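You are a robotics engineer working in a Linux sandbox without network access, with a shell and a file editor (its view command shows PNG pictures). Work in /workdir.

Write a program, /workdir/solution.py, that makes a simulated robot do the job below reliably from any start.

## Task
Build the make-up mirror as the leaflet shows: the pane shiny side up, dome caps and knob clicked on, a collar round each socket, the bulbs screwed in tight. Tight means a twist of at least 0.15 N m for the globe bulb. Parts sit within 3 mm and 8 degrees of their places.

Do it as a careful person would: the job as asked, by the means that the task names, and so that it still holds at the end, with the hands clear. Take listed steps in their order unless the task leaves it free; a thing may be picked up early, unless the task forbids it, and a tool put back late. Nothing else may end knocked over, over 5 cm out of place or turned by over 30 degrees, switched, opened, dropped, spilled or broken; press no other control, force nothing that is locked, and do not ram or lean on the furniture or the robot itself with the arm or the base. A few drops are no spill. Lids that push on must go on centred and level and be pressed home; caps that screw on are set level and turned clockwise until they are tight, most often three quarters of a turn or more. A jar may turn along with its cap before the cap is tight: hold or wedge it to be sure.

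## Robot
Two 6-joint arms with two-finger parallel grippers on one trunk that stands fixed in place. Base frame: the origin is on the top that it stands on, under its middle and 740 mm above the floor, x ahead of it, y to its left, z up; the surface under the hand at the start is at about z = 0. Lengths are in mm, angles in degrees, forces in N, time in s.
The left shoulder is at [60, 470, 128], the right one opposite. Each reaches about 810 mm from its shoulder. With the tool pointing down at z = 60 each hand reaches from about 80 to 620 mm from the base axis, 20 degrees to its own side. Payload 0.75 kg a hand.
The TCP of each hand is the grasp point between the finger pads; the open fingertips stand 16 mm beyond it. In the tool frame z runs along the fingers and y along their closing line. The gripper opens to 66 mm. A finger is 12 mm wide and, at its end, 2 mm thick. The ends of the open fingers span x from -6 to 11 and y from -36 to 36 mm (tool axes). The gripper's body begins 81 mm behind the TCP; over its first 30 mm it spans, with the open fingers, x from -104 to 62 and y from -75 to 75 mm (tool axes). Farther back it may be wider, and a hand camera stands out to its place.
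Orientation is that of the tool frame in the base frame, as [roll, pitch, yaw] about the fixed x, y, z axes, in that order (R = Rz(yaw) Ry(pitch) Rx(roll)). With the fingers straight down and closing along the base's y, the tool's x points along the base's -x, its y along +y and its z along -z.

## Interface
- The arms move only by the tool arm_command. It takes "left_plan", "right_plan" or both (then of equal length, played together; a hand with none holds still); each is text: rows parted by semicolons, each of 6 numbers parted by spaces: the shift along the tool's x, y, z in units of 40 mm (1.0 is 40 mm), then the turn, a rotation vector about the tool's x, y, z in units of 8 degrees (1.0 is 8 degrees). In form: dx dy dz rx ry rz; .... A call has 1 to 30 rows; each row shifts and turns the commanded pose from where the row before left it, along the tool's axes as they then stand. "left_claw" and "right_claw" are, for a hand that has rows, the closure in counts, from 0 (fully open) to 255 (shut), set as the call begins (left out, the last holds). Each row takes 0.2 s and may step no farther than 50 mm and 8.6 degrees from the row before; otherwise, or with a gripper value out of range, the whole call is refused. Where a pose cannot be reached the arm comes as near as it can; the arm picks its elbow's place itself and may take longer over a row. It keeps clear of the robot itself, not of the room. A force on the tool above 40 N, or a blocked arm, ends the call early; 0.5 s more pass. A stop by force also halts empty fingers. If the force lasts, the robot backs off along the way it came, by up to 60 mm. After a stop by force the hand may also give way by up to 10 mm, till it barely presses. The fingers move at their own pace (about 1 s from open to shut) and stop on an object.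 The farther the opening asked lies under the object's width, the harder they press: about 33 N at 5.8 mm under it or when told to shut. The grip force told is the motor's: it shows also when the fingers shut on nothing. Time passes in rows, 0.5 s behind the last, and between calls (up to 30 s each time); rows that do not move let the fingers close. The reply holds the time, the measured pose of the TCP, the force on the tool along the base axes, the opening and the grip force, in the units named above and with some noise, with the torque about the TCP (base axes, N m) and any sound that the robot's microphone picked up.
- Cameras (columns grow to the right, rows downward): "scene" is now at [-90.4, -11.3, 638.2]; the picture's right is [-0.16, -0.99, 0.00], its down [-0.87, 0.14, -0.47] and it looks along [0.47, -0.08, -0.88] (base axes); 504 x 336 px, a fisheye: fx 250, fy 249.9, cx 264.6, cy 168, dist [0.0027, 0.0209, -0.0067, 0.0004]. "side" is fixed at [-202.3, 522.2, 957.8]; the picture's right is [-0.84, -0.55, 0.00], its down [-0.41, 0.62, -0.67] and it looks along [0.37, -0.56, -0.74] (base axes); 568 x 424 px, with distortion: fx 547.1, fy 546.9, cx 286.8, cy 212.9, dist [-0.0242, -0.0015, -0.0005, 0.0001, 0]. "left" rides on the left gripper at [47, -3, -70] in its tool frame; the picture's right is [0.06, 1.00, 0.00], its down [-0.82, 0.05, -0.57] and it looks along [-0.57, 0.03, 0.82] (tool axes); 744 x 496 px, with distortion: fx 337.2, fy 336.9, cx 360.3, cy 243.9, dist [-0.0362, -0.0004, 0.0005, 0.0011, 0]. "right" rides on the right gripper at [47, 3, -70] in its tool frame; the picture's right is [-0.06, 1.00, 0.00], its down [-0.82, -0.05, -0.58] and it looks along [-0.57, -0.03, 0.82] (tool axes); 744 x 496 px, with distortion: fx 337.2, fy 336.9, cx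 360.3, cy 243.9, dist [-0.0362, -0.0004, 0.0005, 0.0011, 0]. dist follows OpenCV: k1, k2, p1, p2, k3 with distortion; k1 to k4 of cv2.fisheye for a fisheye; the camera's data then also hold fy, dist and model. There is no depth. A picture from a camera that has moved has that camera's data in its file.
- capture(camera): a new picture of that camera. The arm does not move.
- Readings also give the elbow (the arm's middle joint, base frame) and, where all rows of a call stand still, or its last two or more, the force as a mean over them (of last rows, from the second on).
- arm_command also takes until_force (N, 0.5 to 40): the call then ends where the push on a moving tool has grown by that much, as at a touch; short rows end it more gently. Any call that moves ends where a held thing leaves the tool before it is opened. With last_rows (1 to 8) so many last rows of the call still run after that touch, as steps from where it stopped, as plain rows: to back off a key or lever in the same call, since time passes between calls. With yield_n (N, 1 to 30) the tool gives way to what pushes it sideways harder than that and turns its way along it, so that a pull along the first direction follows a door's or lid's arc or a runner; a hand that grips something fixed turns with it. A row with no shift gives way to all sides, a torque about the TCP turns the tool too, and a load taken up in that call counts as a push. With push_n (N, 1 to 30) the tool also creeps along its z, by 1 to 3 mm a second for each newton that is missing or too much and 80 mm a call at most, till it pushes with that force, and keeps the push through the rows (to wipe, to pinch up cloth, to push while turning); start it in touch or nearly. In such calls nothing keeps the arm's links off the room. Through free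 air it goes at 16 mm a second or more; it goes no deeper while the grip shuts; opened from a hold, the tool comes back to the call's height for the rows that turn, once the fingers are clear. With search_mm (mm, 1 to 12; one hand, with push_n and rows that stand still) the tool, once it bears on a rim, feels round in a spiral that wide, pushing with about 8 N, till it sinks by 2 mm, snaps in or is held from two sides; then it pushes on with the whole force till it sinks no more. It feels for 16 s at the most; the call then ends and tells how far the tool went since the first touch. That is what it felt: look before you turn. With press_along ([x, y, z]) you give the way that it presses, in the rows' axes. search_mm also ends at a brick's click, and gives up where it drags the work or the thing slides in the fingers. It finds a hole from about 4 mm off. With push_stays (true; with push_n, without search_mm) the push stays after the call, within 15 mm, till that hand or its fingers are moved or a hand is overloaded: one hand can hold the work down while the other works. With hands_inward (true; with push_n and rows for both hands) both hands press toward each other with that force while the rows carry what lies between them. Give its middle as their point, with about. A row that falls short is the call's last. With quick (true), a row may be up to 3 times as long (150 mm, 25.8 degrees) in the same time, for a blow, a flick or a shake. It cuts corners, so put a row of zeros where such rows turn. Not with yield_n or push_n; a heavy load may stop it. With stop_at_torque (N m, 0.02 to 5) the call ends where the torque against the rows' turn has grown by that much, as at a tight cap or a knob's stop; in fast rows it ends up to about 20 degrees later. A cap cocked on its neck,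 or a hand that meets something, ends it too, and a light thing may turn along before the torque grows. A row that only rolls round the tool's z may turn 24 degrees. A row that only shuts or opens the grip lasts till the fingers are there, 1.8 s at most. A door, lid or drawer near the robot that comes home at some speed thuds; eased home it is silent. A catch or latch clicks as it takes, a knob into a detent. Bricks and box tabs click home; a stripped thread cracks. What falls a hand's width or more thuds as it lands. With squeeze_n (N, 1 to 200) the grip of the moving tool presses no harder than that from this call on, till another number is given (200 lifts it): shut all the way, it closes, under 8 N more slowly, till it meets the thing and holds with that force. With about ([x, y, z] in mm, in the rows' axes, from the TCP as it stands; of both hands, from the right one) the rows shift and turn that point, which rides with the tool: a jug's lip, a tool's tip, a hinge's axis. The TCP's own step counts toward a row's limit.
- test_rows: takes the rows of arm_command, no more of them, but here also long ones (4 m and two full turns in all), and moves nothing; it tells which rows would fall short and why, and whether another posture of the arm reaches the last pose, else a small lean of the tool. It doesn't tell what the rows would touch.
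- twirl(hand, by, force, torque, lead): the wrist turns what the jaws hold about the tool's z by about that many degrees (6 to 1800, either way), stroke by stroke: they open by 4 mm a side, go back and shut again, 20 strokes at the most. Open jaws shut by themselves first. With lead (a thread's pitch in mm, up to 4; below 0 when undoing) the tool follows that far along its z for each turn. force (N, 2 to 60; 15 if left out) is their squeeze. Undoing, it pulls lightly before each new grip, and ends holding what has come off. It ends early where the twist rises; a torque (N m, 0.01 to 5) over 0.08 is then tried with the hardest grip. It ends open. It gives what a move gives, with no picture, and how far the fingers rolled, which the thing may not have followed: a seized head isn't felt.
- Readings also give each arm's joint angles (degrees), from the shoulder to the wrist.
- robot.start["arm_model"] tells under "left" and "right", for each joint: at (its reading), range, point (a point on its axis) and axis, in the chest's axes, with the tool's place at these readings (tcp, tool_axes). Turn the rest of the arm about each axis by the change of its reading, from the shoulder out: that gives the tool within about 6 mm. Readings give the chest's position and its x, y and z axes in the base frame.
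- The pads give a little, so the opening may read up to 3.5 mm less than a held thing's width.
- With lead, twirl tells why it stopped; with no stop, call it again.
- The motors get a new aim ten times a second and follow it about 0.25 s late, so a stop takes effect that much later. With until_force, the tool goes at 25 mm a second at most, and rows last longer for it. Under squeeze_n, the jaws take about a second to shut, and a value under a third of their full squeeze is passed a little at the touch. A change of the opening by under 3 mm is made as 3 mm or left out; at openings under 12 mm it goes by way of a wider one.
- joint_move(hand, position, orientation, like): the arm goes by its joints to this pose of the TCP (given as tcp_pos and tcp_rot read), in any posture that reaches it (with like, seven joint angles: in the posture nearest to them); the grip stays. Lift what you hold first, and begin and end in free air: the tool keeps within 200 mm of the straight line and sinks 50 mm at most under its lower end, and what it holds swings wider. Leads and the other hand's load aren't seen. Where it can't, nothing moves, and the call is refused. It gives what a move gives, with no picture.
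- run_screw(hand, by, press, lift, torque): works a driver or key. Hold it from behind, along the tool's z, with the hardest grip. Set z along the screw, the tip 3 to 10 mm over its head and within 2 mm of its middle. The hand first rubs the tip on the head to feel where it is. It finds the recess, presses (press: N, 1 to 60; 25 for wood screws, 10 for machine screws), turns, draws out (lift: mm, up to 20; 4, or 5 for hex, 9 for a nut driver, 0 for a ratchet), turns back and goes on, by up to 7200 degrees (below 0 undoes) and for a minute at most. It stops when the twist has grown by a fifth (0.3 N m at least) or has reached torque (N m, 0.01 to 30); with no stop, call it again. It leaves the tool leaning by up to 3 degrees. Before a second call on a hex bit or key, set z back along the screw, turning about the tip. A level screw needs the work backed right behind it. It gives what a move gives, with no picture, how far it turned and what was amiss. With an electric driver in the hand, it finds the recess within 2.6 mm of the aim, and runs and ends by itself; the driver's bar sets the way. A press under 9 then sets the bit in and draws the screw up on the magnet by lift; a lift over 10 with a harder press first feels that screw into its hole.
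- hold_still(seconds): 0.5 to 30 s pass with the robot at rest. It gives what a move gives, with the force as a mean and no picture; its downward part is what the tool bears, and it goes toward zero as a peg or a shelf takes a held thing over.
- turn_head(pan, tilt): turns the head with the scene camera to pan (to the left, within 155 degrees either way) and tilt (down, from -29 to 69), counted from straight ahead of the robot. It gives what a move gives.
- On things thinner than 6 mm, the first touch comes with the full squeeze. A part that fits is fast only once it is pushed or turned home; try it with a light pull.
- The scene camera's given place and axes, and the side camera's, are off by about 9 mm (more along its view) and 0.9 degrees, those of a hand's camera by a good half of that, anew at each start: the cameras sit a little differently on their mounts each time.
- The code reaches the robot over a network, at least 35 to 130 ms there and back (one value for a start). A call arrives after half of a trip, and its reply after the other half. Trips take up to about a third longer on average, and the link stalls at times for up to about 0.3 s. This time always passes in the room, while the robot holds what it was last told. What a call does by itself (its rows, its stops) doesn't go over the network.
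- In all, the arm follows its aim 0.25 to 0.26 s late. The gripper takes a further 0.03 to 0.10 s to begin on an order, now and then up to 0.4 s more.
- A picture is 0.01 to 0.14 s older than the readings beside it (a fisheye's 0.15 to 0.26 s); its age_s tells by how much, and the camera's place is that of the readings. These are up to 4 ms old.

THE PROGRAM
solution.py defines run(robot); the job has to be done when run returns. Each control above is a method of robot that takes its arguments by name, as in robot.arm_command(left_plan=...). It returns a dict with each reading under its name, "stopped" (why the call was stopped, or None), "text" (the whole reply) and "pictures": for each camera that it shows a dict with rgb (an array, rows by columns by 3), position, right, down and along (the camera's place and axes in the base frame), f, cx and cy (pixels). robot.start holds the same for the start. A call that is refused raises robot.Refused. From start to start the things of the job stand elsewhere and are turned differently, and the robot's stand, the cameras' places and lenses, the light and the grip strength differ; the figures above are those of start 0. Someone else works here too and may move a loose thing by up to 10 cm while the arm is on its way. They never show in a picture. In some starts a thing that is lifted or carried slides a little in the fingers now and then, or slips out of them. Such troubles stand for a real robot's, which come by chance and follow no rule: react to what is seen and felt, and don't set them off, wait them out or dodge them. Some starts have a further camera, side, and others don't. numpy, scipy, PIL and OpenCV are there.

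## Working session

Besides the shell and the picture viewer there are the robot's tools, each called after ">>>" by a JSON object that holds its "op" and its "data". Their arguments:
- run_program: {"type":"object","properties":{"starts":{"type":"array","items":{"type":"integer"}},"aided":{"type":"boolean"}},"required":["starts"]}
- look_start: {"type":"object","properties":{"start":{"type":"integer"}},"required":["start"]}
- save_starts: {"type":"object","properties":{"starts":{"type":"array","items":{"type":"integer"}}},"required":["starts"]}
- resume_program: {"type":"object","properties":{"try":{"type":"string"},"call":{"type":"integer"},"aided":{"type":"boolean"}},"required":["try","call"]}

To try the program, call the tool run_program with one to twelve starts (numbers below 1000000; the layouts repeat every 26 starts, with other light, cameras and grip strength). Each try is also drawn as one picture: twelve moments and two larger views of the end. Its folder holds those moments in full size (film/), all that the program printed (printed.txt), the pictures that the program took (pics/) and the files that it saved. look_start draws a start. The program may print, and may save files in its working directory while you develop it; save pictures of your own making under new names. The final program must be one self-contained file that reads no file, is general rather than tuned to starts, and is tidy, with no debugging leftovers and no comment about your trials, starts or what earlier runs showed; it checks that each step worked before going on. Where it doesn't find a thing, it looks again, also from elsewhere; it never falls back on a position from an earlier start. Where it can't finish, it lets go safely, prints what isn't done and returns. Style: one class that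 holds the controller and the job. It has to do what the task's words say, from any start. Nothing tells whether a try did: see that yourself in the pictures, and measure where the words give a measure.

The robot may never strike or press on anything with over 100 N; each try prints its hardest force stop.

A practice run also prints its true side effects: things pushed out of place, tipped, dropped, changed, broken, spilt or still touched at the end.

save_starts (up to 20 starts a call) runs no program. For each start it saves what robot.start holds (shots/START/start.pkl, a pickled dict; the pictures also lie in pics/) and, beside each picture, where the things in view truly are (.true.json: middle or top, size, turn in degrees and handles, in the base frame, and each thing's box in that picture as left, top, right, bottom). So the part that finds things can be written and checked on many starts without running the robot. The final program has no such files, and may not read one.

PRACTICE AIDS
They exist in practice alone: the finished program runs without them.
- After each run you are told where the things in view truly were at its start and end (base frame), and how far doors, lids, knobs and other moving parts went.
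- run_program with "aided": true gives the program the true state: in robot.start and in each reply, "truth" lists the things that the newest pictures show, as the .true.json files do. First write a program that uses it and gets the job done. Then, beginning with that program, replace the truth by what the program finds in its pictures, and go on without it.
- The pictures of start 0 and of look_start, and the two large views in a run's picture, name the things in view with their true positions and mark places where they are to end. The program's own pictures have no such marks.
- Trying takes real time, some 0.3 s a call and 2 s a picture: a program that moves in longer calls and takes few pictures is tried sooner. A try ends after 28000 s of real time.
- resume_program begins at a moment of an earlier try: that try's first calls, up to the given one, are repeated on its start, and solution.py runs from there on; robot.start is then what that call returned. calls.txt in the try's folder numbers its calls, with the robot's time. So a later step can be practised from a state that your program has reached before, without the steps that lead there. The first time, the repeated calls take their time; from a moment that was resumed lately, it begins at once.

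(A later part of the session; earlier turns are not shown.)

View /workdir/tmp/a.png

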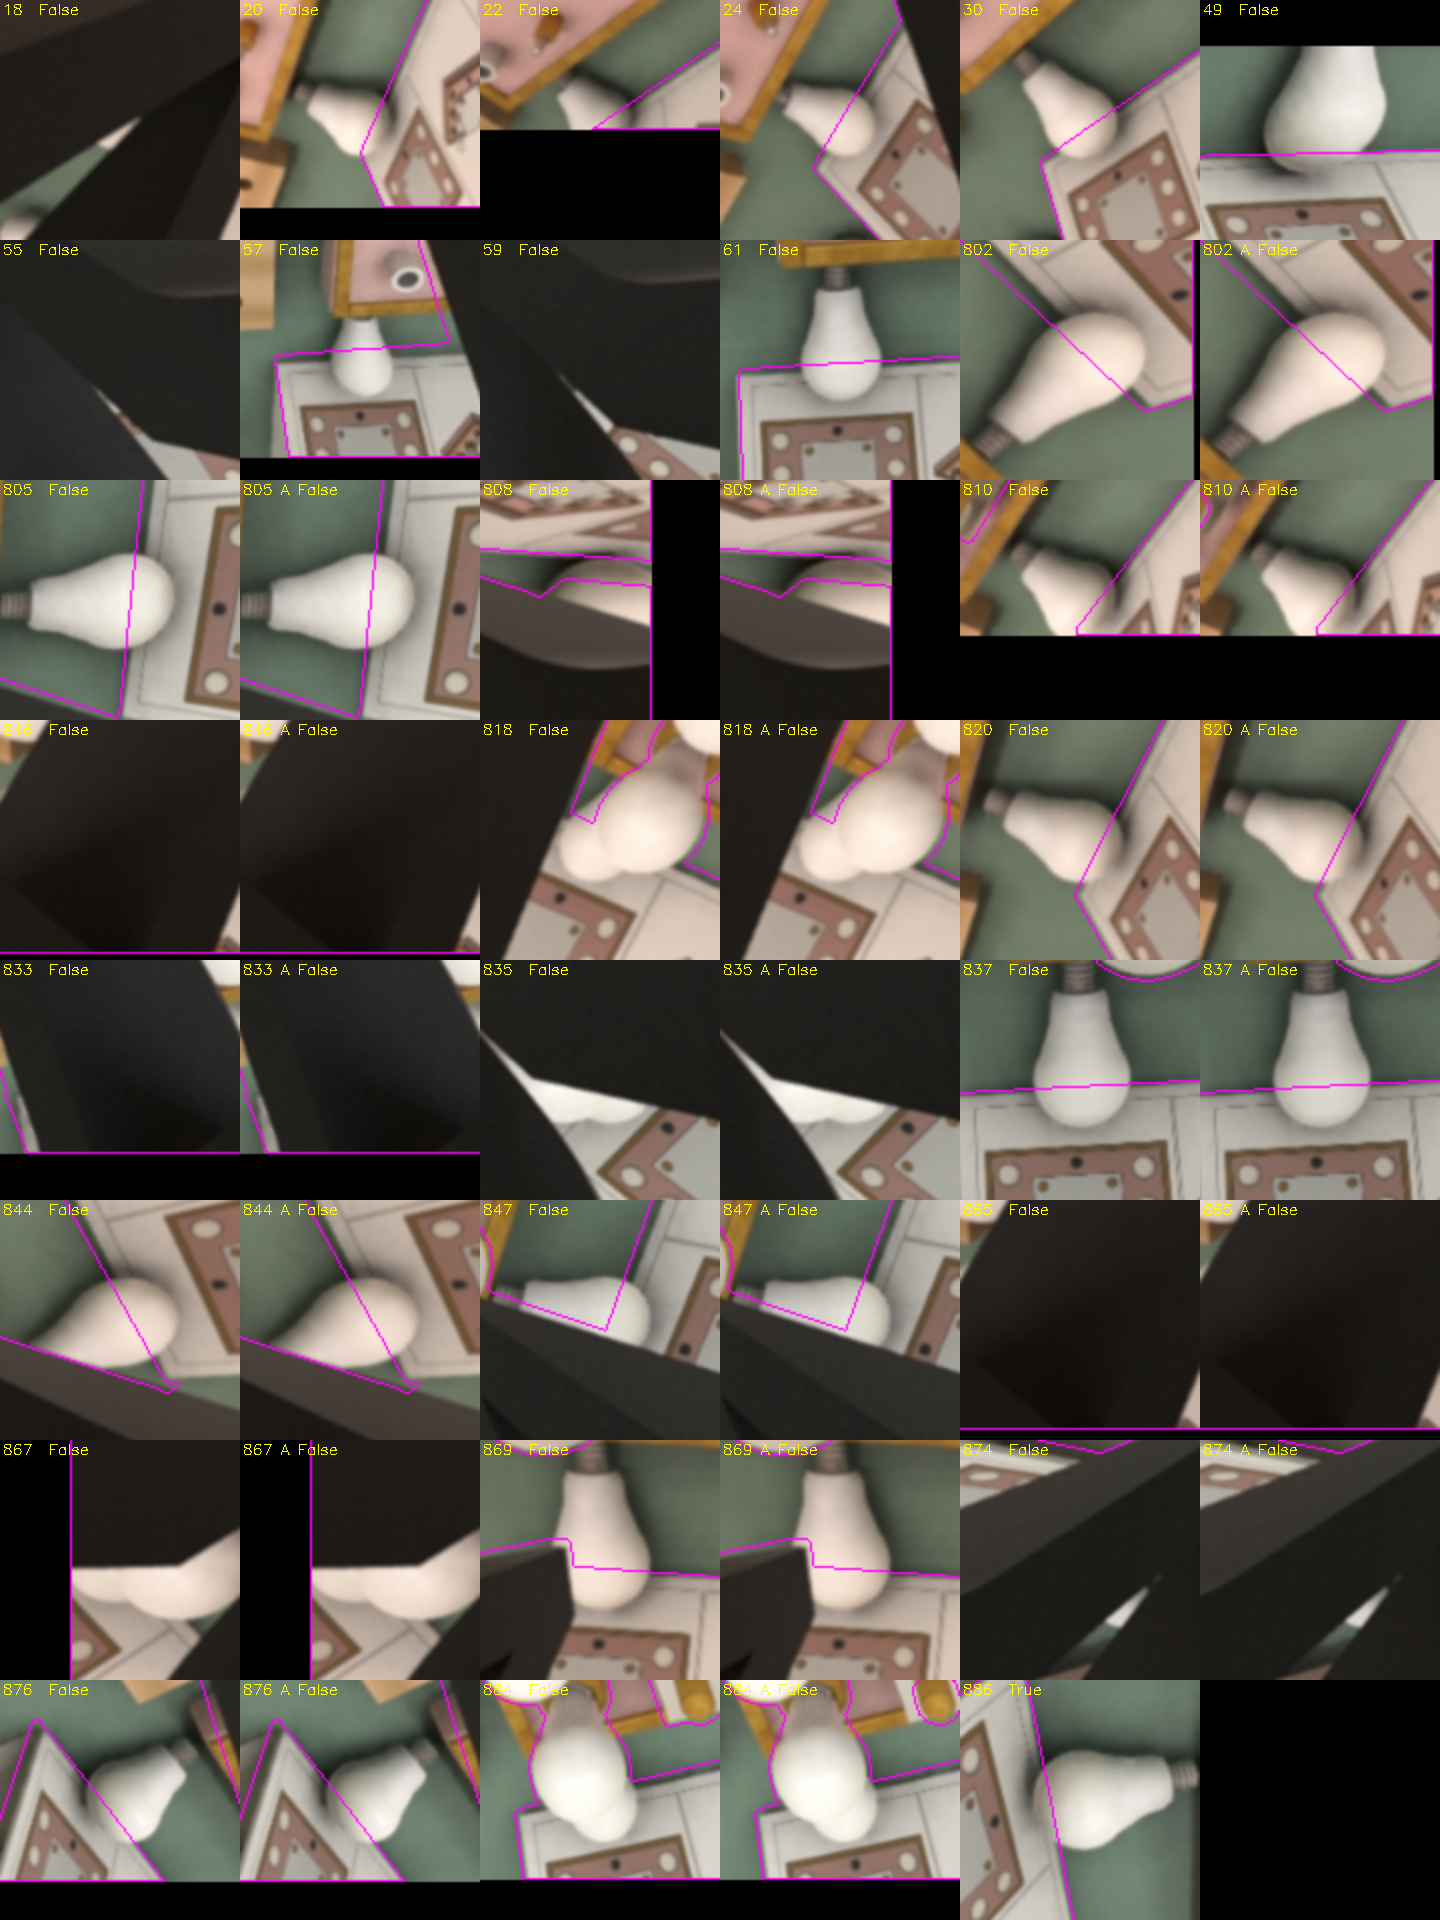

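```bash
cd /workdir; ls; wc -l src/*; cat build.py; cat src/a_geometry.py
```

```text
build.py
dev
exp
mirror.py
pics
runs
shots
solution.py
src
src_v1
start0
tmp
   321 src/a_geometry.py
   335 src/b_vision.py
   307 src/c_motion.py
   354 src/d_seeing.py
   398 src/e_parts.py
   104 src/f_bulbs.py
   200 src/g_pane.py
   124 src/z_job.py
  2143 total
import sys,glob
s=''.join(open(f).read() for f in sorted(glob.glob('/workdir/src/*.py')))
open('/workdir/mirror.py','w').write(s)
if sys.argv[1]!='final':
    s+='\n\n'+open('/workdir/dev/tail.py').read()+'\n'+open('/workdir/exp/%s.py'%sys.argv[1]).read()
open('/workdir/solution.py','w').write(s)
"""Builds the make-up mirror: pane, dome caps, knob, socket collars and bulbs, in the leaflet's order.

The arms' readings are some degrees off, so each arm first calibrates itself on pictures of the mirror frame.
Things are then located by fitting their outlines to the hand cameras' pictures, before each grasp and again
in the hand. Poses are 4 x 4 matrices in the base frame; lengths are in mm and angles in degrees.
"""
import itertools
from types import SimpleNamespace as Record

import cv2
import numpy as np
from numpy.linalg import inv, norm

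# ---- The things of the job. Round parts have their origin on their axis, with z up when they are fitted. ----

BOARD_TOP, BORDER_TOP, STANDOFF_TOP, SOCKET_TOP, PIN_TOP, SHAFT_TOP, RACK_TOP, REST_TOP = 32, 35, 48, 50, 62, 47, 24, 30
FRAME_HALF, BOARD_HALF, BORDER_WIDTH = np.array([175, 130]), np.array([163, 118]), 10.6
PANE_HALF, PANE_THICKNESS, RACK_HALF = np.array([85, 90]), 5, np.array([65, 105])
LEAFLET_HALF_WIDTH, LEAFLET_LEAN, LEAFLET_TOP = 210, np.tan(np.radians(30)), 290
HOLES = np.array([(x, y) for x in (-66, 66) for y in (-71, 71)])
PANE_SEAT = np.array([0, 18])
STUDS, SHAFT = HOLES + PANE_SEAT, np.array([0, -98])
SOCKETS = np.array([(x, y) for x in (-130, 130) for y in (80, 0, -80)])
RACK_HOLES = np.array([(x, y) for x in (-37, 37) for y in (-74, 0, 74)])
COLLAR_BORE = 11.9
LYING_LEAN, THREAD_PITCH, THREAD_LENGTH = 74, 2.8, 8.4
TIGHT = 0.3  # N m as read: the 0.15 that is asked, the wrist's friction and a margin
BULB_LENGTH = 57.5  # from the middle of the globe to the end of the base

# Heights of the origin: entry, where the part meets its seat; engaged, where it cannot fall off; seated, at the end.
# outline: convex pieces as (radius, height) rings.
CAP = Record(name="dome cap", colour="gold", radius=9, height=16, seats=STUDS, entry=PIN_TOP, engaged=58, seated=53,
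             outline=[[(9, 0), (9, 10.8), (7.4, 13), (4, 16)]])
KNOB = Record(name="knob", colour="dark", radius=12, height=18, seats=[SHAFT], entry=SHAFT_TOP, engaged=43, seated=35,
              outline=[[(12, 0), (12, 17), (11, 18)]])
COLLAR = Record(name="collar", colour="gold", radius=18, height=16, seats=SOCKETS, entry=SOCKET_TOP, engaged=43.5,
                seated=BOARD_TOP, outline=[[(18, 0), (18, 16)]])
BULB = Record(name="bulb", colour="white", radius=22.5, height=22.5, seats=SOCKETS, entry=SOCKET_TOP + BULB_LENGTH,
              engaged=103.5, seated=91,
              outline=[[(18.1, -13.8), (13.7, -27.9)], [(13.7, -27.9), (12.8, -38.4), (11.1, -42.1)],
                       [(6.5, -42.1), (6.5, -BULB_LENGTH)]])
KINDS = (CAP, KNOB, COLLAR, BULB)

# ---- The robot. Joints: waist, shoulder, elbow, forearm roll, wrist pitch, wrist roll. ----

UPPER_ARM, FOREARM, HAND = np.array([59.55, 0, 300]), 300, 199.8
STRAIGHTEST_ELBOW = 27
JOINT_RANGE = np.array([(-76.5, -70, STRAIGHTEST_ELBOW - 6, -170, 11, -172), (62, 67, 159, 170, 124, 172)])  # left arm
JOINT_STIFFNESS = np.array([43, 265, 227, 10.4, 37, 10.4])  # N m for a radian
MIRRORED = np.array([-1, 1, 1, -1, 1, -1])
OPEN_WIDTH = 66
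FULL_SQUEEZE = 200
RELAY_COST = 3  # what laying a part down on the way adds to the cost of a plan
DEAD_END = 40  # the cost of a place from which no arm can take a part
GLOBE_GRIP = np.array([0, 0, 4])  # the point of the tool that lies at a globe's middle while it is turned
BEARING_DOWN = (0, 0.4, 0, 0, 0, 0)  # a lead of the shoulder that keeps a resting hand from creeping upward
HOVER = 45  # how far short of a grasp the last look is taken
CLICK_FORCES = (0, 5, 8, 11, 14, 17, 20)  # N on top of the light push that has seated a part
PECKS = [(r * np.cos(2.4 * i), r * np.sin(2.4 * i), 0)  # where a part is tried, round the middle of its seat
         for i, r in enumerate((0, 0, 0.9, 0.9, 0.9, 1.2, 1.2, 1.4, 1.4))]
FINGER_CORNERS = np.array([(8.8, -33.1, 15.7), (-0.95, -32.7, 14.7), (8.8, 33.1, 15.7), (-0.95, 32.7, 14.7)])
# Cuts through a finger, from its tip: z, least and most x, inner and outer face beyond half the opening.
FINGER_CUTS = [(15.7, -1, 9, 0, 2), (-22, -12, 15, 2.2, 20), (-35, -16, 16, 3, 24), (-38, -17, 24.5, 3, 26),
               (-50, -20, 29, 3.5, 30), (-72, -24, 30, 3, 31)]
# Balls (x, y, z, radius) that cover a finger, with y beyond half the opening, and the rest of the gripper.
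FINGER_BALLS = np.array([(1, 1, 13.5, 2.2), (7, 1, 13.5, 2.2), (0, 2, 6, 4), (7, 2, 6, 4), (3, 4, -4, 7.5),
                         (2, 6, -16, 11), (1, 11, -33, 17), (3, 14, -60, 25)])
BODY_BALLS = np.array([(x, y, -95, 21) for x in (-17, 10) for y in (-60, -30, 0, 30, 60)]
                      + [(52, 0, -79, 17), (35, 0, -92, 14), (-45, 0, -130, 22), (-82, 0, -124, 34),
                         (-5, 0, -135, 38), (0, 0, -200, 40)])


# ---- Geometry ----

def spin(axis, angle):
    """Rotation matrices about a coordinate axis."""
    angle = np.radians(angle)
    i, j = (axis + 1) % 3, (axis + 2) % 3
    R = np.zeros(np.shape(angle) + (3, 3))
    R[..., axis, axis] = 1
    R[..., i, i] = R[..., j, j] = np.cos(angle)
    R[..., j, i], R[..., i, j] = np.sin(angle), -np.sin(angle)
    return R


def pose(R=np.eye(3), at=(0, 0, 0)):
    R, at = np.asarray(R, float), np.asarray(at, float)
    M = np.zeros(np.broadcast_shapes(R.shape[:-2], at.shape[:-1]) + (4, 4))
    M[..., :3, :3], M[..., :3, 3], M[..., 3, 3] = R, at, 1
    return M


def shift(x, y, z):
    return pose(at=(x, y, z))


def lifted(M, height):
    return shift(0, 0, height) @ M


def carry(M, points):
    """Points (or one point) of a body, given the body's pose or poses."""
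    points = np.asarray(points, float)
    if points.ndim == 1:
        return M[..., :3, :3] @ points + M[..., :3, 3]
    return points @ np.swapaxes(M[..., :3, :3], -1, -2) + M[..., None, :3, 3]


def twist(v):
    """The pose of a shift and a rotation vector."""
    return pose(cv2.Rodrigues(np.radians(np.asarray(v[3:], float)))[0], v[:3])


def untwist(M):
    w = np.stack([M[..., 2, 1] - M[..., 1, 2], M[..., 0, 2] - M[..., 2, 0], M[..., 1, 0] - M[..., 0, 1]], -1) / 2
    sine = norm(w, axis=-1) + 1e-12
    angle = np.degrees(np.arctan2(sine, (M[..., 0, 0] + M[..., 1, 1] + M[..., 2, 2] - 1) / 2))
    return np.concatenate([M[..., :3, 3], w * (angle / sine)[..., None]], -1)


def unit(v):
    return v / (norm(v, axis=-1, keepdims=True) + 1e-12)


def bearing(v):
    return np.degrees(np.arctan2(v[..., 1], v[..., 0]))


def lean_of(M):
    """The angle between a pose's z axis and the vertical."""
    return np.degrees(np.arccos(np.clip(M[..., 2, 2], -1, 1)))


def flat(M, height=0):
    return pose(spin(2, bearing(M[:3, 0])), (M[0, 3], M[1, 3], height))


def tool_turn(heading, tilt, slope=0):
    """The camera faces the heading, the fingers lean that way by tilt, and their closing line has this slope."""
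    return spin(2, heading) @ spin(0, slope) @ spin(1, 180 - np.asarray(tilt))


def tool_poses(point, offset, headings, tilts, slopes=(0,)):
    """Tool poses that bring the tool's point `offset` to `point`, and the tilt of each."""
    heading, tilt, slope = (a.ravel() for a in np.meshgrid(headings, tilts, slopes))
    R = tool_turn(heading, tilt, slope)
    return pose(R, point - R @ np.asarray(offset, float)), tilt


def turn_onto(a, b):
    """The least rotation that brings the direction a onto b."""
    axis = np.cross(a, b)
    return cv2.Rodrigues(unit(axis) * np.arctan2(norm(axis), a @ b))[0]


def placements(grip, point, lean, headings=range(0, 360, 10)):
    """Tool poses that bring a held part's origin to a point with its axis leaning so, the closing line about level."""
    tilts = np.arange(-85, 86)
    off = abs(lean_of(tool_turn(0, tilts) @ grip[:3, :3]) - lean)
    R = tool_turn(0, tilts[(off + 0.1 * abs(tilts)).argmin()])
    axis = R @ grip[:3, 2]
    R = spin(2, np.array(headings)) @ turn_onto(axis, spin(2, bearing(axis)) @ spin(1, lean)[:, 2]) @ R
    return pose(R, point - R @ grip[:3, 3])


def pane_hold(edge, slew, flip, tilt=0, width=PANE_THICKNESS, depth=28):
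    """The tool pose in which the lower finger, `depth` from its tip, lies at a point of the pane's lower edge.

    edge: a pose at that point with x into the pane; slew: the fingers' angle from x; flip: the camera's side.
    """
    along, up = spin(2, slew)[:, 0], np.array([0, 0, flip])
    R = np.stack([np.cross(up, along), up, along], 1)
    return edge @ pose(spin(1, tilt)) @ pose(R, R @ (-4, 0, depth - 16) + (0, 0, width / 2))


def hinged(edge, distance, tilt):
    """An edge of the pane, raised by tilting the pane about a line that far from it."""
    return edge @ pose(spin(1, tilt), (distance, 0, 0)) @ shift(-distance, 0, 0)


def ring(radius, centre, count=32):
    angle = np.arange(count) * 2 * np.pi / count
    return np.asarray(centre, float) + radius * np.stack([np.cos(angle), np.sin(angle), 0 * angle], 1)


def ball(radius, centre):
    rim = ring(radius, (0, 0, 0), 8)
    return centre + np.vstack([rim, rim @ spin(0, 90), rim @ spin(1, 90)])


def solve(misfit, x, steps, scale=np.inf):
    """Gauss-Newton with a unit prior on x; misfits well over `scale` count little."""
    for _ in range(steps):
        r = misfit(x)
        J = np.stack([(misfit(x + 1e-3 * e) - r) / 1e-3 for e in np.eye(len(x))], 1)
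        weighted = J.T / (1 + (r / scale) ** 2)
        x = x - np.linalg.solve(weighted @ J + np.eye(len(x)), weighted @ r + x)
    return x


def cheapest(options):
    return min((option for option in options if np.isfinite(option.cost)), key=lambda option: option.cost, default=None)


def block(M, half, top, rounding=0, bottom=-100, lean=0):
    """An obstacle: an upright rounded box about a pose, which may lean along the pose's x."""
    return M[0, 3], M[1, 3], np.radians(bearing(M[:3, 0])), half[0], half[1], rounding, bottom, top, lean


def post(at, radius, top, lean=0):
    return block(shift(at[0], at[1], 0), (0, 0), top, radius, lean=lean)


def distance_to(blocks, points):
    """The signed distance from each point to the nearest obstacle."""
    x, y, yaw, half_x, half_y, rounding, bottom, top, lean = np.array(blocks, np.float32).T
    points = points.astype(np.float32)
    dx, dy, z = points[..., 0, None] - x, points[..., 1, None] - y, points[..., 2, None]
    a = abs(dx * np.cos(yaw) + dy * np.sin(yaw) - lean * z) - half_x
    b = abs(dy * np.cos(yaw) - dx * np.sin(yaw)) - half_y
    side = np.sqrt(np.maximum(a, 0) ** 2 + np.maximum(b, 0) ** 2) + np.minimum(np.maximum(a, b), 0) - rounding
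    side, over = side / np.sqrt(1 + lean ** 2), np.maximum(z - top, bottom - z)
    return (np.sqrt(np.maximum(side, 0) ** 2 + np.maximum(over, 0) ** 2) + np.minimum(np.maximum(side, over), 0)).min(-1)


def block_points(obstacle):
    """Points on an obstacle's surface whose hull is the obstacle."""
    x, y, yaw, half_x, half_y, rounding, bottom, top, lean = obstacle
    edge = ring(1, (0, 0, 0), 12) @ spin(2, 15)
    edge = rounding * edge + np.sign(edge) * (half_x, half_y, 0)
    edge = np.vstack([edge, (edge + np.roll(edge, 1, 0)) / 2])
    points = np.vstack([edge + (lean * z, 0, z) for z in np.linspace(max(bottom, 0), top, 3)])
    return carry(pose(spin(2, np.degrees(yaw)), (x, y, 0)), points)


def part_blocks(kind, M):
    """A loose or fitted part as obstacles."""
    if kind is BULB:
        balls = [(0, 22.5), (-32, 14), (-52, 8)]
    elif M[2, 2] > 0.9:
        return [post(M[:3, 3], kind.radius, M[2, 3] + kind.height)]
    else:
        balls = [(kind.height / 2, kind.radius + 2)]
    return [post(at, radius, at[2] + radius) for z, radius in balls for at in [carry(M, (0, 0, z))]]


# ---- Arm model, in axes at the shoulder ----

def forward(q):
    """The tool's pose, the elbow and the wrist for joint angles."""
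    q = np.moveaxis(np.asarray(q, float), -1, 0)
    upper = spin(2, q[0]) @ spin(1, q[1])
    fore = upper @ spin(1, q[2] - 90)
    hand = fore @ spin(0, q[3]) @ spin(1, q[4]) @ spin(0, q[5])
    elbow = upper @ UPPER_ARM
    wrist = elbow + FOREARM * fore[..., 0]
    return pose(hand @ spin(1, 90), wrist + HAND * hand[..., 0]), elbow, wrist


def backward(M):
    """Joint angles for tool poses, with the elbow up and the wrist bent forward; NaN where out of reach."""
    wrist = M[..., :3, 3] - HAND * M[..., :3, 2]
    upper, span = norm(UPPER_ARM), norm(wrist, axis=-1)
    crook = np.degrees(np.arctan2(UPPER_ARM[0], UPPER_ARM[2]))
    with np.errstate(invalid="ignore"):
        shoulder = np.degrees(np.arccos(wrist[..., 2] / span)
                              - np.arccos((upper ** 2 + span ** 2 - FOREARM ** 2) / (2 * upper * span))) - crook
        elbow = np.degrees(np.arccos((span ** 2 - upper ** 2 - FOREARM ** 2) / (2 * upper * FOREARM))) + crook
    waist = bearing(wrist)
    W = spin(1, 90 - shoulder - elbow) @ spin(2, -waist) @ M[..., :3, :3] @ spin(1, -90)
    return np.stack([waist, shoulder, elbow, np.degrees(np.arctan2(W[..., 1, 0], -W[..., 2, 0])),
                     np.degrees(np.arccos(np.clip(W[..., 0, 0], -1, 1))),
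                     np.degrees(np.arctan2(W[..., 0, 1], W[..., 0, 2]))], -1)


def joint_lag(q, sense):
    """How far the command has to lead the soft joints, by their load and the sense in which each last moved."""
    tool, elbow, wrist = forward(q)
    hand = carry(tool, (-15, 0, -110))
    outward = spin(2, q[0])[:, 0] / 1000
    on_shoulder = (hand / 2 + (wrist + elbow) / 4) @ outward
    on_elbow = (0.7 * hand + 0.15 * wrist - 0.85 * elbow) @ outward
    forearm = unit(wrist - elbow)
    axes = np.array([forearm, unit(np.cross(forearm, tool[:3, 2]))])
    on_wrist = np.cross(hand - wrist, axes)[:, 2] / 1000
    sag = np.r_[0, 2.7 * on_shoulder, 1.85 * on_elbow, 2.3 * on_wrist, 0]
    return sense * (0.08, 0.15 + 1.35 * on_shoulder, 0.35, 0.12, 0.13, 0.15) - sag


def joint_give(q, point):
    """How far each soft joint gives for a newton that pushes up at a point of the tool."""
    levers = (carry(forward(q + np.eye(6))[0], point) - carry(forward(q)[0], point))[:, 2] / np.radians(1000)
    return np.degrees(levers / JOINT_STIFFNESS)


def rows_between(poses):
    """The steps from pose to pose in the units of arm_command, each cut up to fit a row."""
    rows = []
    for start, end in zip(poses, poses[1:]):
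        step = untwist(inv(start) @ end)
        count = int(max(norm(step[:3]) / 49, norm(step[3:]) / 8.4)) + 1
        stops = np.array([twist(step * i / count) for i in range(count + 1)])
        rows += list(untwist(inv(stops[:-1]) @ stops[1:]) / (40, 40, 40, 8, 8, 8))
    return rows


# What the robot's own controller keeps the grippers out of, by its readings.
KEEP_OUT = [post((60, 470), 113, 165), post((60, -470), 113, 165), post((0, 0), 55, 700, lean=-0.03)]


def gripper_balls(width):
    finger = FINGER_BALLS + (0, width / 2, 0, 0)
    return np.vstack([finger, finger * (1, -1, 1, 1), BODY_BALLS])


def fingers_lowest(tools, width):
    """The height of the fingers' lowest point in each tool pose."""
    balls = gripper_balls(width)[:2 * len(FINGER_BALLS)]
    return (carry(tools, balls[:, :3])[..., 2] - balls[:, 3]).min(-1)
```

```bash
cd /workdir; cat src/b_vision.py
```

```text
# ---- Pictures ----

def ramp(value, start, end):
    return np.clip((value - start) / (end - start), 0, 1)


def colours(picture):
    """The smoothed picture, its brightness, and how red and how yellow it is."""
    image = cv2.GaussianBlur(picture["rgb"].astype(np.float32), (0, 0), 0.7) + 6
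    r, g, b = cv2.split(image)
    return image, (r + g + b) / 3, np.log(r / g), np.log(g / b)


def colour_cast(picture):
    """How far a camera's colours are off, judged by the green table."""
    _, light, red, yellow = colours(picture)
    lit = light > 80
    table = lit & (red < np.percentile(red[lit], 8) + 0.04)
    return float(np.median(red[table])) + 0.145, float(np.median(yellow[table])) - 0.16


def camera_pose(picture):
    u, _, v = np.linalg.svd(np.array([picture["right"], picture["down"], picture["along"]]).T)
    return pose(u @ v, picture["position"])


def make_view(picture, cast, camera):
    """A picture with its lens, its pose and a soft mask for each colour of the job."""
    image, light, red, yellow = colours(picture)
    red, yellow = red - cast[0], yellow - cast[1]
    lit = ramp(light, 50, 70)
    green, pink = ramp(red, -0.04, -0.12), ramp(red, 0.09, 0.15) * ramp(yellow, 0.24, 0.16) * lit
    known = (green * lit * (yellow < 0.26) + pink)[::4, ::4] > 0.8
    light = light / (np.median((light / (1 + 0.55 * pink))[::4, ::4][known]) if known.sum() > 200 else 140)
    plain = (1 - green - pink) * ramp(red, 0.24, 0.14) * ramp(yellow, 0.6, 0.4)
    masks = dict(green=green, pink=pink, plain=plain, gold=ramp(yellow, 0.4, 0.8) * ramp(red, -0.1, 0.05),
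                 wood=ramp(yellow, 0.2, 0.3) * ramp(yellow, 0.8, 0.6) * ramp(red, 0.08, 0.18),
                 white=plain * ramp(light, 0.65, 1.05), bright=np.minimum(light, 2),
                 dark=np.maximum(ramp(light, 0.55, 0.3), ramp(light, 0.85, 0.55) * plain))
    return Record(image=image, masks=masks, pose=camera, hidden=np.zeros(light.shape, np.uint8),
                  focal=np.array([picture["f"], picture["fy"]]), centre=np.array([picture["cx"], picture["cy"]]),
                  lens=np.array(picture["dist"], float), fisheye=picture["model"] == "fisheye")


def pixels(view, points):
    """Where points in the camera's axes are seen."""
    k = view.lens
    if view.fisheye:
        radius = norm(points[..., :2], axis=-1) + 1e-9
        angle = np.arctan2(radius, points[..., 2])
        bent = angle * np.polyval([k[3], k[2], k[1], k[0], 1], angle ** 2)
        return points[..., :2] * (bent / radius)[..., None] * view.focal + view.centre
    xy = points[..., :2] / np.maximum(points[..., 2:], 1)
    x, y = xy[..., 0], xy[..., 1]
    r2 = np.minimum(x * x + y * y, 4)
    gain = 1 + r2 * (k[0] + r2 * (k[1] + r2 * k[4])) + np.clip(2 * k[2] * y + 2 * k[3] * x, -0.1, 0.1)
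    return (xy * gain[..., None] + r2[..., None] * (k[3], k[2])) * view.focal + view.centre


def project(view, points, M=np.eye(4)):
    return pixels(view, carry(inv(view.pose) @ M, points))


def sight(view, pixel):
    """The direction in which a hand camera sees a pixel."""
    K = np.array([[view.focal[0], 0, view.centre[0]], [0, view.focal[1], view.centre[1]], [0, 0, 1]])
    xy = cv2.undistortPoints(np.array([[pixel]], float), K, view.lens).ravel()
    return view.pose[:3, :3] @ unit(np.r_[xy, 1])


def sample(image, at, outside=None):
    at = np.clip(at, -9999, 9999).astype(np.float32)
    border = dict(borderMode=cv2.BORDER_REPLICATE) if outside is None else dict(borderValue=outside)
    return cv2.remap(image, at[..., 0], at[..., 1], cv2.INTER_LINEAR, **border)


def paint(view, mask, points, margin=0):
    """Fill the outline of a convex body into a mask."""
    seen = carry(inv(view.pose), points)
    seen = seen[seen[:, 2] > 5]
    if len(seen) > 2:
        hull = cv2.convexHull(np.clip(pixels(view, seen), -9999, 9999).round().astype(np.int32))
        cv2.fillConvexPoly(mask, hull, 1)
        if margin:
            cv2.polylines(mask, [hull], True, 1, 2 * margin)


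def in_view(view, at):
    return sample(view.hidden, at[None], 1)[0] == 0


def search_from_above(view, image, height, half, yaws, rim=16):
    """The pose of the level rectangle that stands out best in a signed image, and its score (2 at best)."""
    grid = np.stack(np.meshgrid(np.arange(-100, 800, 4.), np.arange(-800, 800, 4.), [height], indexing="ij"), -1)[:, :, 0]
    seen = carry(inv(view.pose), grid)
    above = sample(image * (view.hidden == 0), pixels(view, seen), 0) * (seen[..., 2] > 20)
    reach = np.arange(-(int(norm(half) + rim) // 4 + 2), int(norm(half) + rim) // 4 + 3) * 4.
    offsets = np.stack(np.meshgrid(reach, reach, indexing="ij"), -1)
    best = (-np.inf, None)
    for yaw in yaws:
        beyond = (abs(offsets @ spin(2, yaw)[:2, :2]) - half).max(-1)
        inside, band, around = beyond < 0, (beyond < 0) & (beyond > -rim), (beyond > 0) & (beyond < rim)
        template = (inside / inside.sum() + band / band.sum()) / 2 - around / around.sum()
        score = cv2.filter2D(above, -1, template.astype(np.float32), borderType=cv2.BORDER_CONSTANT)
        spot = np.unravel_index(score.argmax(), score.shape)
        if score[spot] > best[0]:
            best = (score[spot], pose(spin(2, yaw), grid[spot] * (1, 1, 0)))
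    return best[1], best[0]


def search_frame(view, start, spread):
    """The pose near `start` at which the frame's pink board and gold border cover the picture best.

    spread: how far it may be off along and about the camera's axes.
    """
    rim = np.array([(s, t)[::order] for s in (-1, 1) for t in np.linspace(-1, 1, 9) for order in (1, -1)])
    inside, border, outside = (np.c_[rim * (BOARD_HALF + beyond), np.full(len(rim), BORDER_TOP)] for beyond in (-9, 5, 24))
    dice, mean, spread = np.random.default_rng(0), np.zeros(6), np.array(spread, float)
    for blur in 9, 6, 4, 3, 2, 2:
        pink, gold = (cv2.GaussianBlur((2 * view.masks[colour] - 1) * (view.hidden == 0), (0, 0), blur) for colour in ("pink", "gold"))
        steps = mean + spread * dice.standard_normal((600, 6))
        poses = view.pose @ np.array([twist(step) for step in steps]) @ inv(view.pose) @ start
        score = sum(sample(image, project(view, points, poses), 0).sum(1) for image, points in ((pink, inside), (gold, border), (-pink, outside)))
        best = steps[np.argsort(-score)[:30]]
        mean, spread = best.mean(0), 1.2 * best.std(0)
    return poses[score.argmax()]


# ---- Outlines. A trace is (points of a body, points a little along the edge, points off the body, colour). ----

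def line_trace(start, end, outward, colour, count=30):
    start, end = np.asarray(start, float), np.asarray(end, float)
    points = start + (np.arange(count)[:, None] + 0.5) / count * (end - start)
    return points, points + 0.1 * unit(end - start), points + 0.1 * np.asarray(outward), colour


def ring_trace(radius, centre, outward, colour, count=24):
    points = ring(radius, centre, count)
    spoke = 0.1 * unit(points - centre)
    return points, points + np.cross((0, 0, 1), spoke), points + outward * spoke, colour


def some(trace, chosen):
    return trace[0][chosen], trace[1][chosen], trace[2][chosen], trace[3]


def hull_traces(view, M, pieces, shades):
    """The silhouette of a body that is made of convex pieces."""
    seen = [project(view, piece, M) for piece in pieces]
    hulls = [cv2.convexHull(at.astype(np.float32), returnPoints=False)[:, 0] for at in seen]
    traces = []
    for i, (piece, colour) in enumerate(zip(pieces, shades)):
        loop = np.r_[hulls[i], hulls[i][0]]
        length = np.r_[0, np.cumsum(norm(np.diff(seen[i][loop], axis=0), axis=1))] + 1e-9
        stops = np.linspace(0, length[-1], int(np.clip(length[-1] / 2.5, 16, 64)), endpoint=False)
        points, ahead, behind = (np.stack([np.interp((stops + d) % length[-1], length, c) for c in piece[loop].T], 1)
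                                 for d in (0, 0.7, -0.7))
        at, free = project(view, points, M), np.ones(len(points), bool)
        for j in set(range(len(pieces))) - {i}:
            corners = seen[j][hulls[j]]
            normal = unit(np.roll(corners, -1, 0) - corners) @ [[0, -1], [1, 0]]
            free &= (at @ normal.T - (corners * normal).sum(1)).max(1) > 0.3
        away = points + 0.1 * unit(points - piece.mean(0))
        traces.append(some((points, points + ahead - behind, away, colour), free))
    return traces


def part_pieces(view, M, kind):
    pieces = [np.vstack([ring(radius, (0, 0, z)) for radius, z in piece]) for piece in kind.outline]
    if kind is BULB:
        eye = carry(inv(M), view.pose[:3, 3])
        share = min(kind.radius / norm(eye), 0.9)
        facing = spin(2, bearing(eye)) @ spin(1, np.degrees(np.arccos(unit(eye)[2])))
        pieces.insert(0, kind.radius * ring(np.sqrt(1 - share ** 2), (0, 0, share), 48) @ facing.T)
    return pieces


def part_traces(view, M, kind):
    pieces = part_pieces(view, M, kind)
    traces = hull_traces(view, M, pieces, ["white"] * 3 + [None] if kind is BULB else [kind.colour])
    if kind is COLLAR and len(traces[0][0]) > 40:
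        eye = carry(inv(M), view.pose[:3, 3])
        near, far = (kind.height, 0) if eye[2] > 0 else (0, kind.height)
        mouth, end = (ring_trace(COLLAR_BORE, np.array([0, 0, z]), -1, "gold", 32) for z in (near, far))
        through = norm((end[0] + (eye - end[0]) * (near - far) / (eye[2] - far))[:, :2], axis=1) < COLLAR_BORE - 1
        traces += [mouth, some(end, through)]
    return traces


def body_traces(view, M, kind=BULB):
    """The silhouette of a bulb's globe or of another part's body."""
    return hull_traces(view, M, part_pieces(view, M, kind)[:1], [kind.colour])


def rack_traces(view, M):
    box = np.array([(x, y, z) for x in (-1, 1) for y in (-1, 1) for z in (0, RACK_TOP)]) * np.r_[RACK_HALF, 1]
    return hull_traces(view, M, [box], ["wood"]) + [ring_trace(7.5, np.r_[hole, RACK_TOP], -1, None, 8) for hole in RACK_HOLES]


def leaflet_face(across, heights):
    return np.array([(z * LEAFLET_LEAN, y * LEAFLET_HALF_WIDTH, z) for y in across for z in heights])


def leaflet_traces(view, M):
    """The foot of the leaflet and the lower part of its sides."""
    sides = [line_trace(*leaflet_face([side], [10, 130]), (0, side, 0), "plain", 15) for side in (-1, 1)]
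    return sides + [line_trace(*leaflet_face([-1, 1], [0]), (-1, 0, 0), "plain", 40)]


def frame_traces(view, M, bare=True):
    """The frame's gold border and sockets, and the standoffs while no pane hides them."""
    eye, traces = carry(inv(M), view.pose[:3, 3]), []
    for axis, side, (outward, extra) in itertools.product((0, 1), (-1, 1), ((-1, 0), (1, BORDER_WIDTH))):
        across, along = side * np.eye(3)[axis], np.eye(3)[1 - axis] * BOARD_HALF[1 - axis]
        middle = across * (BOARD_HALF[axis] + extra) + (0, 0, BORDER_TOP)
        if (eye - middle) @ across * outward < 0:
            traces.append(line_trace(middle - along, middle + along, across * outward, "gold", 40))
    for socket in SOCKETS:
        top = np.r_[socket, SOCKET_TOP]
        rim = ring_trace(11, top, 1, "white")
        far = ((rim[0] - top) * (eye - rim[0])).sum(1) < 0
        traces += [ring_trace(7.3, top, -1, "bright"), some(rim, far)]
    for stud in STUDS if bare else []:
        standoff = np.vstack([ring(8, np.r_[stud, z]) for z in (BOARD_TOP, STANDOFF_TOP)])
        traces += hull_traces(view, M, [standoff], ["gold"])
    return traces


def pane_traces(view, M):
    """The outline of the pane and of its holes."""
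    eye = carry(inv(M), view.pose[:3, 3])
    traces = [ring_trace(4.5, np.r_[hole, PANE_THICKNESS], -1, None, 12) for hole in HOLES]
    for axis, side in itertools.product((0, 1), (-1, 1)):
        across, along = side * np.eye(3)[axis], np.eye(3)[1 - axis] * PANE_HALF[1 - axis]
        middle = across * PANE_HALF[axis] + (0, 0, PANE_THICKNESS * (eye @ across < PANE_HALF[axis]))
        traces.append(line_trace(middle - along, middle + along, across, "plain"))
    return traces


def find_edges(view, at, normal, colour, reach):
    """Along each normal, the nearest clear edge, by preference one where the colour ends; also whether there is one."""
    steps = np.arange(-reach - 2, reach + 2.01, 0.5)
    line = at[:, None] + normal[:, None] * steps[:, None]
    seen = sample(view.image, line)
    change = norm(seen[:, 5:-3] - seen[:, 3:-5], axis=2)
    steps, score = steps[4:-4], change * (sample(view.hidden, line[:, 4:-4], 1) == 0)
    if colour:
        mask = sample(view.masks[colour], line)
        score = score * np.clip(0.25 + mask[:, :-8] - mask[:, 8:], 0, 1)
    score = score * np.exp(-0.6 * (steps / reach) ** 2)
    row, best = np.arange(len(at)), np.clip(score.argmax(1), 2, len(steps) - 3)
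    best = best + np.argmax([change[row, best + d] for d in (-1, 0, 1)], 0) - 1
    before, peak, after = (change[row, best + d] for d in (-1, 0, 1))
    offset = steps[best] + np.clip((before - after) / np.minimum(before - 2 * peak + after, -1e-6), -2, 2) / 4
    return at + normal * offset[:, None], (score.max(1) > 1.5) & (peak >= before) & (peak >= after)


def fit(view, traces_of, start, spread, reaches, pivot=None):
    """Move a body from `start` until its outline lies on the picture's edges.

    spread: how far it may be off along and about the axes of `pivot` (the base's, at the body, if not given).
    Gives the pose, how many outline points agree and are visible, and the share that agree of those and of all.
    """
    pivot = pose(at=start[:3, 3]) if pivot is None else pivot
    spread, back, x = np.asarray(spread, float), inv(pivot) @ start, np.zeros(6)
    for reach in reaches:
        M, matches, total, visible = pivot @ twist(x * spread) @ back, [], 0, 0
        for points, ahead, away, colour in traces_of(view, M):
            if not len(points):
                continue
            at = project(view, points, M)
            free = in_view(view, at) & (carry(inv(view.pose) @ M, points)[:, 2] > 30)
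            total, visible = total + len(at), visible + free.sum()
            if free.any():
                normal = unit(project(view, ahead, M) - at) @ [[0, -1], [1, 0]]
                normal *= np.sign((normal * (project(view, away, M) - at)).sum(1))[:, None]
                found, clear = find_edges(view, at[free], normal[free], colour, reach)
                matches.append((points[free][clear], found[clear], normal[free][clear]))
        if sum(len(match[0]) for match in matches) < 6:
            return Record(pose=start, count=0, visible=visible, share=0, whole=0)
        points, found, normal = (np.concatenate(column) for column in zip(*matches))

        def misfit(y):
            return ((project(view, points, pivot @ twist(y * spread) @ back) - found) * normal).sum(1)

        x = solve(misfit, x, 3, reach / 4)
        count = (abs(misfit(x)) < np.maximum(0.9, 110 / norm(carry(inv(view.pose) @ M, points), axis=1))).sum()
    return Record(pose=pivot @ twist(x * spread) @ back, count=count, visible=visible, share=count / visible, whole=count / total)


def best_fit(results):
    return max(results, key=lambda seen: seen.count * seen.share, default=Record(count=0, share=0, whole=0))


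def overlap(view, M, kind, image):
    """The sum of a signed image over a part's silhouette."""
    hulls = [cv2.convexHull(np.clip(project(view, piece, M), -999, 1999).round().astype(np.int32))
             for piece in part_pieces(view, M, kind)]
    corners = np.vstack(hulls)[:, 0]
    low = np.clip(corners.min(0), 0, np.array(image.shape[::-1]) - 1)
    patch = image[low[1]:max(corners[:, 1].max(), low[1]) + 1, low[0]:max(corners[:, 0].max(), low[0]) + 1]
    mask = np.zeros(patch.shape, np.uint8)
    for hull in hulls:
        cv2.fillConvexPoly(mask, (hull - low).astype(np.int32), 1)
    return float((patch * mask).sum())


def finger_corners(brightest):
    """The pixels of FINGER_CORNERS, from the brightest that each pixel was in several pictures."""
    large = cv2.resize(brightest, None, fx=3, fy=3, interpolation=cv2.INTER_LINEAR)
    gap = np.median(large[450:900, 960:1260])
    outlines = cv2.findContours((large < (gap + 46) / 2).astype(np.uint8), cv2.RETR_EXTERNAL, cv2.CHAIN_APPROX_NONE)[0]
    fingers = sorted(sorted(outlines, key=cv2.contourArea)[-2:], key=lambda outline: outline[:, 0, 0].mean())
    corners = []
    for outline, inward in zip(fingers, (1, -1)):
        edge = (outline[:, 0] - 1) / 3
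        first, second = edge[(edge @ (inward, -1)).argmax()], edge[(edge @ (inward, 0.08)).argmax()]
        a, b, tip = norm(edge - first, axis=1), norm(edge - second, axis=1), norm(first - second)
        lines = []
        for near in (a > 7) & (a < 40) & (b > tip), (a > 3) & (b > 3) & (a + b < tip + 2), (b > 4) & (b < 40) & (a > tip):
            if near.sum() < 5:
                return None
            dx, dy, x, y = cv2.fitLine(edge[near].astype(np.float32), cv2.DIST_HUBER, 0, 0.01, 0.01).ravel()
            lines.append((dy, -dx, dx * y - dy * x))
        corners += [point[:2] / point[2] for point in (np.cross(lines[0], lines[1]), np.cross(lines[1], lines[2]))]
    return np.array(corners) if len(corners) == 4 else None


def finger_pieces(width):
    """Convex pieces that cover both fingers, in the tool's axes."""
    cuts = [[(x, y + width / 2, z) for x in (low, high) for y in (inner, outer)]
            for z, low, high, inner, outer in FINGER_CUTS]
    return [np.array(a + b) * (1, side, 1) for a, b in zip(cuts, cuts[1:]) for side in (-1, 1)]
```

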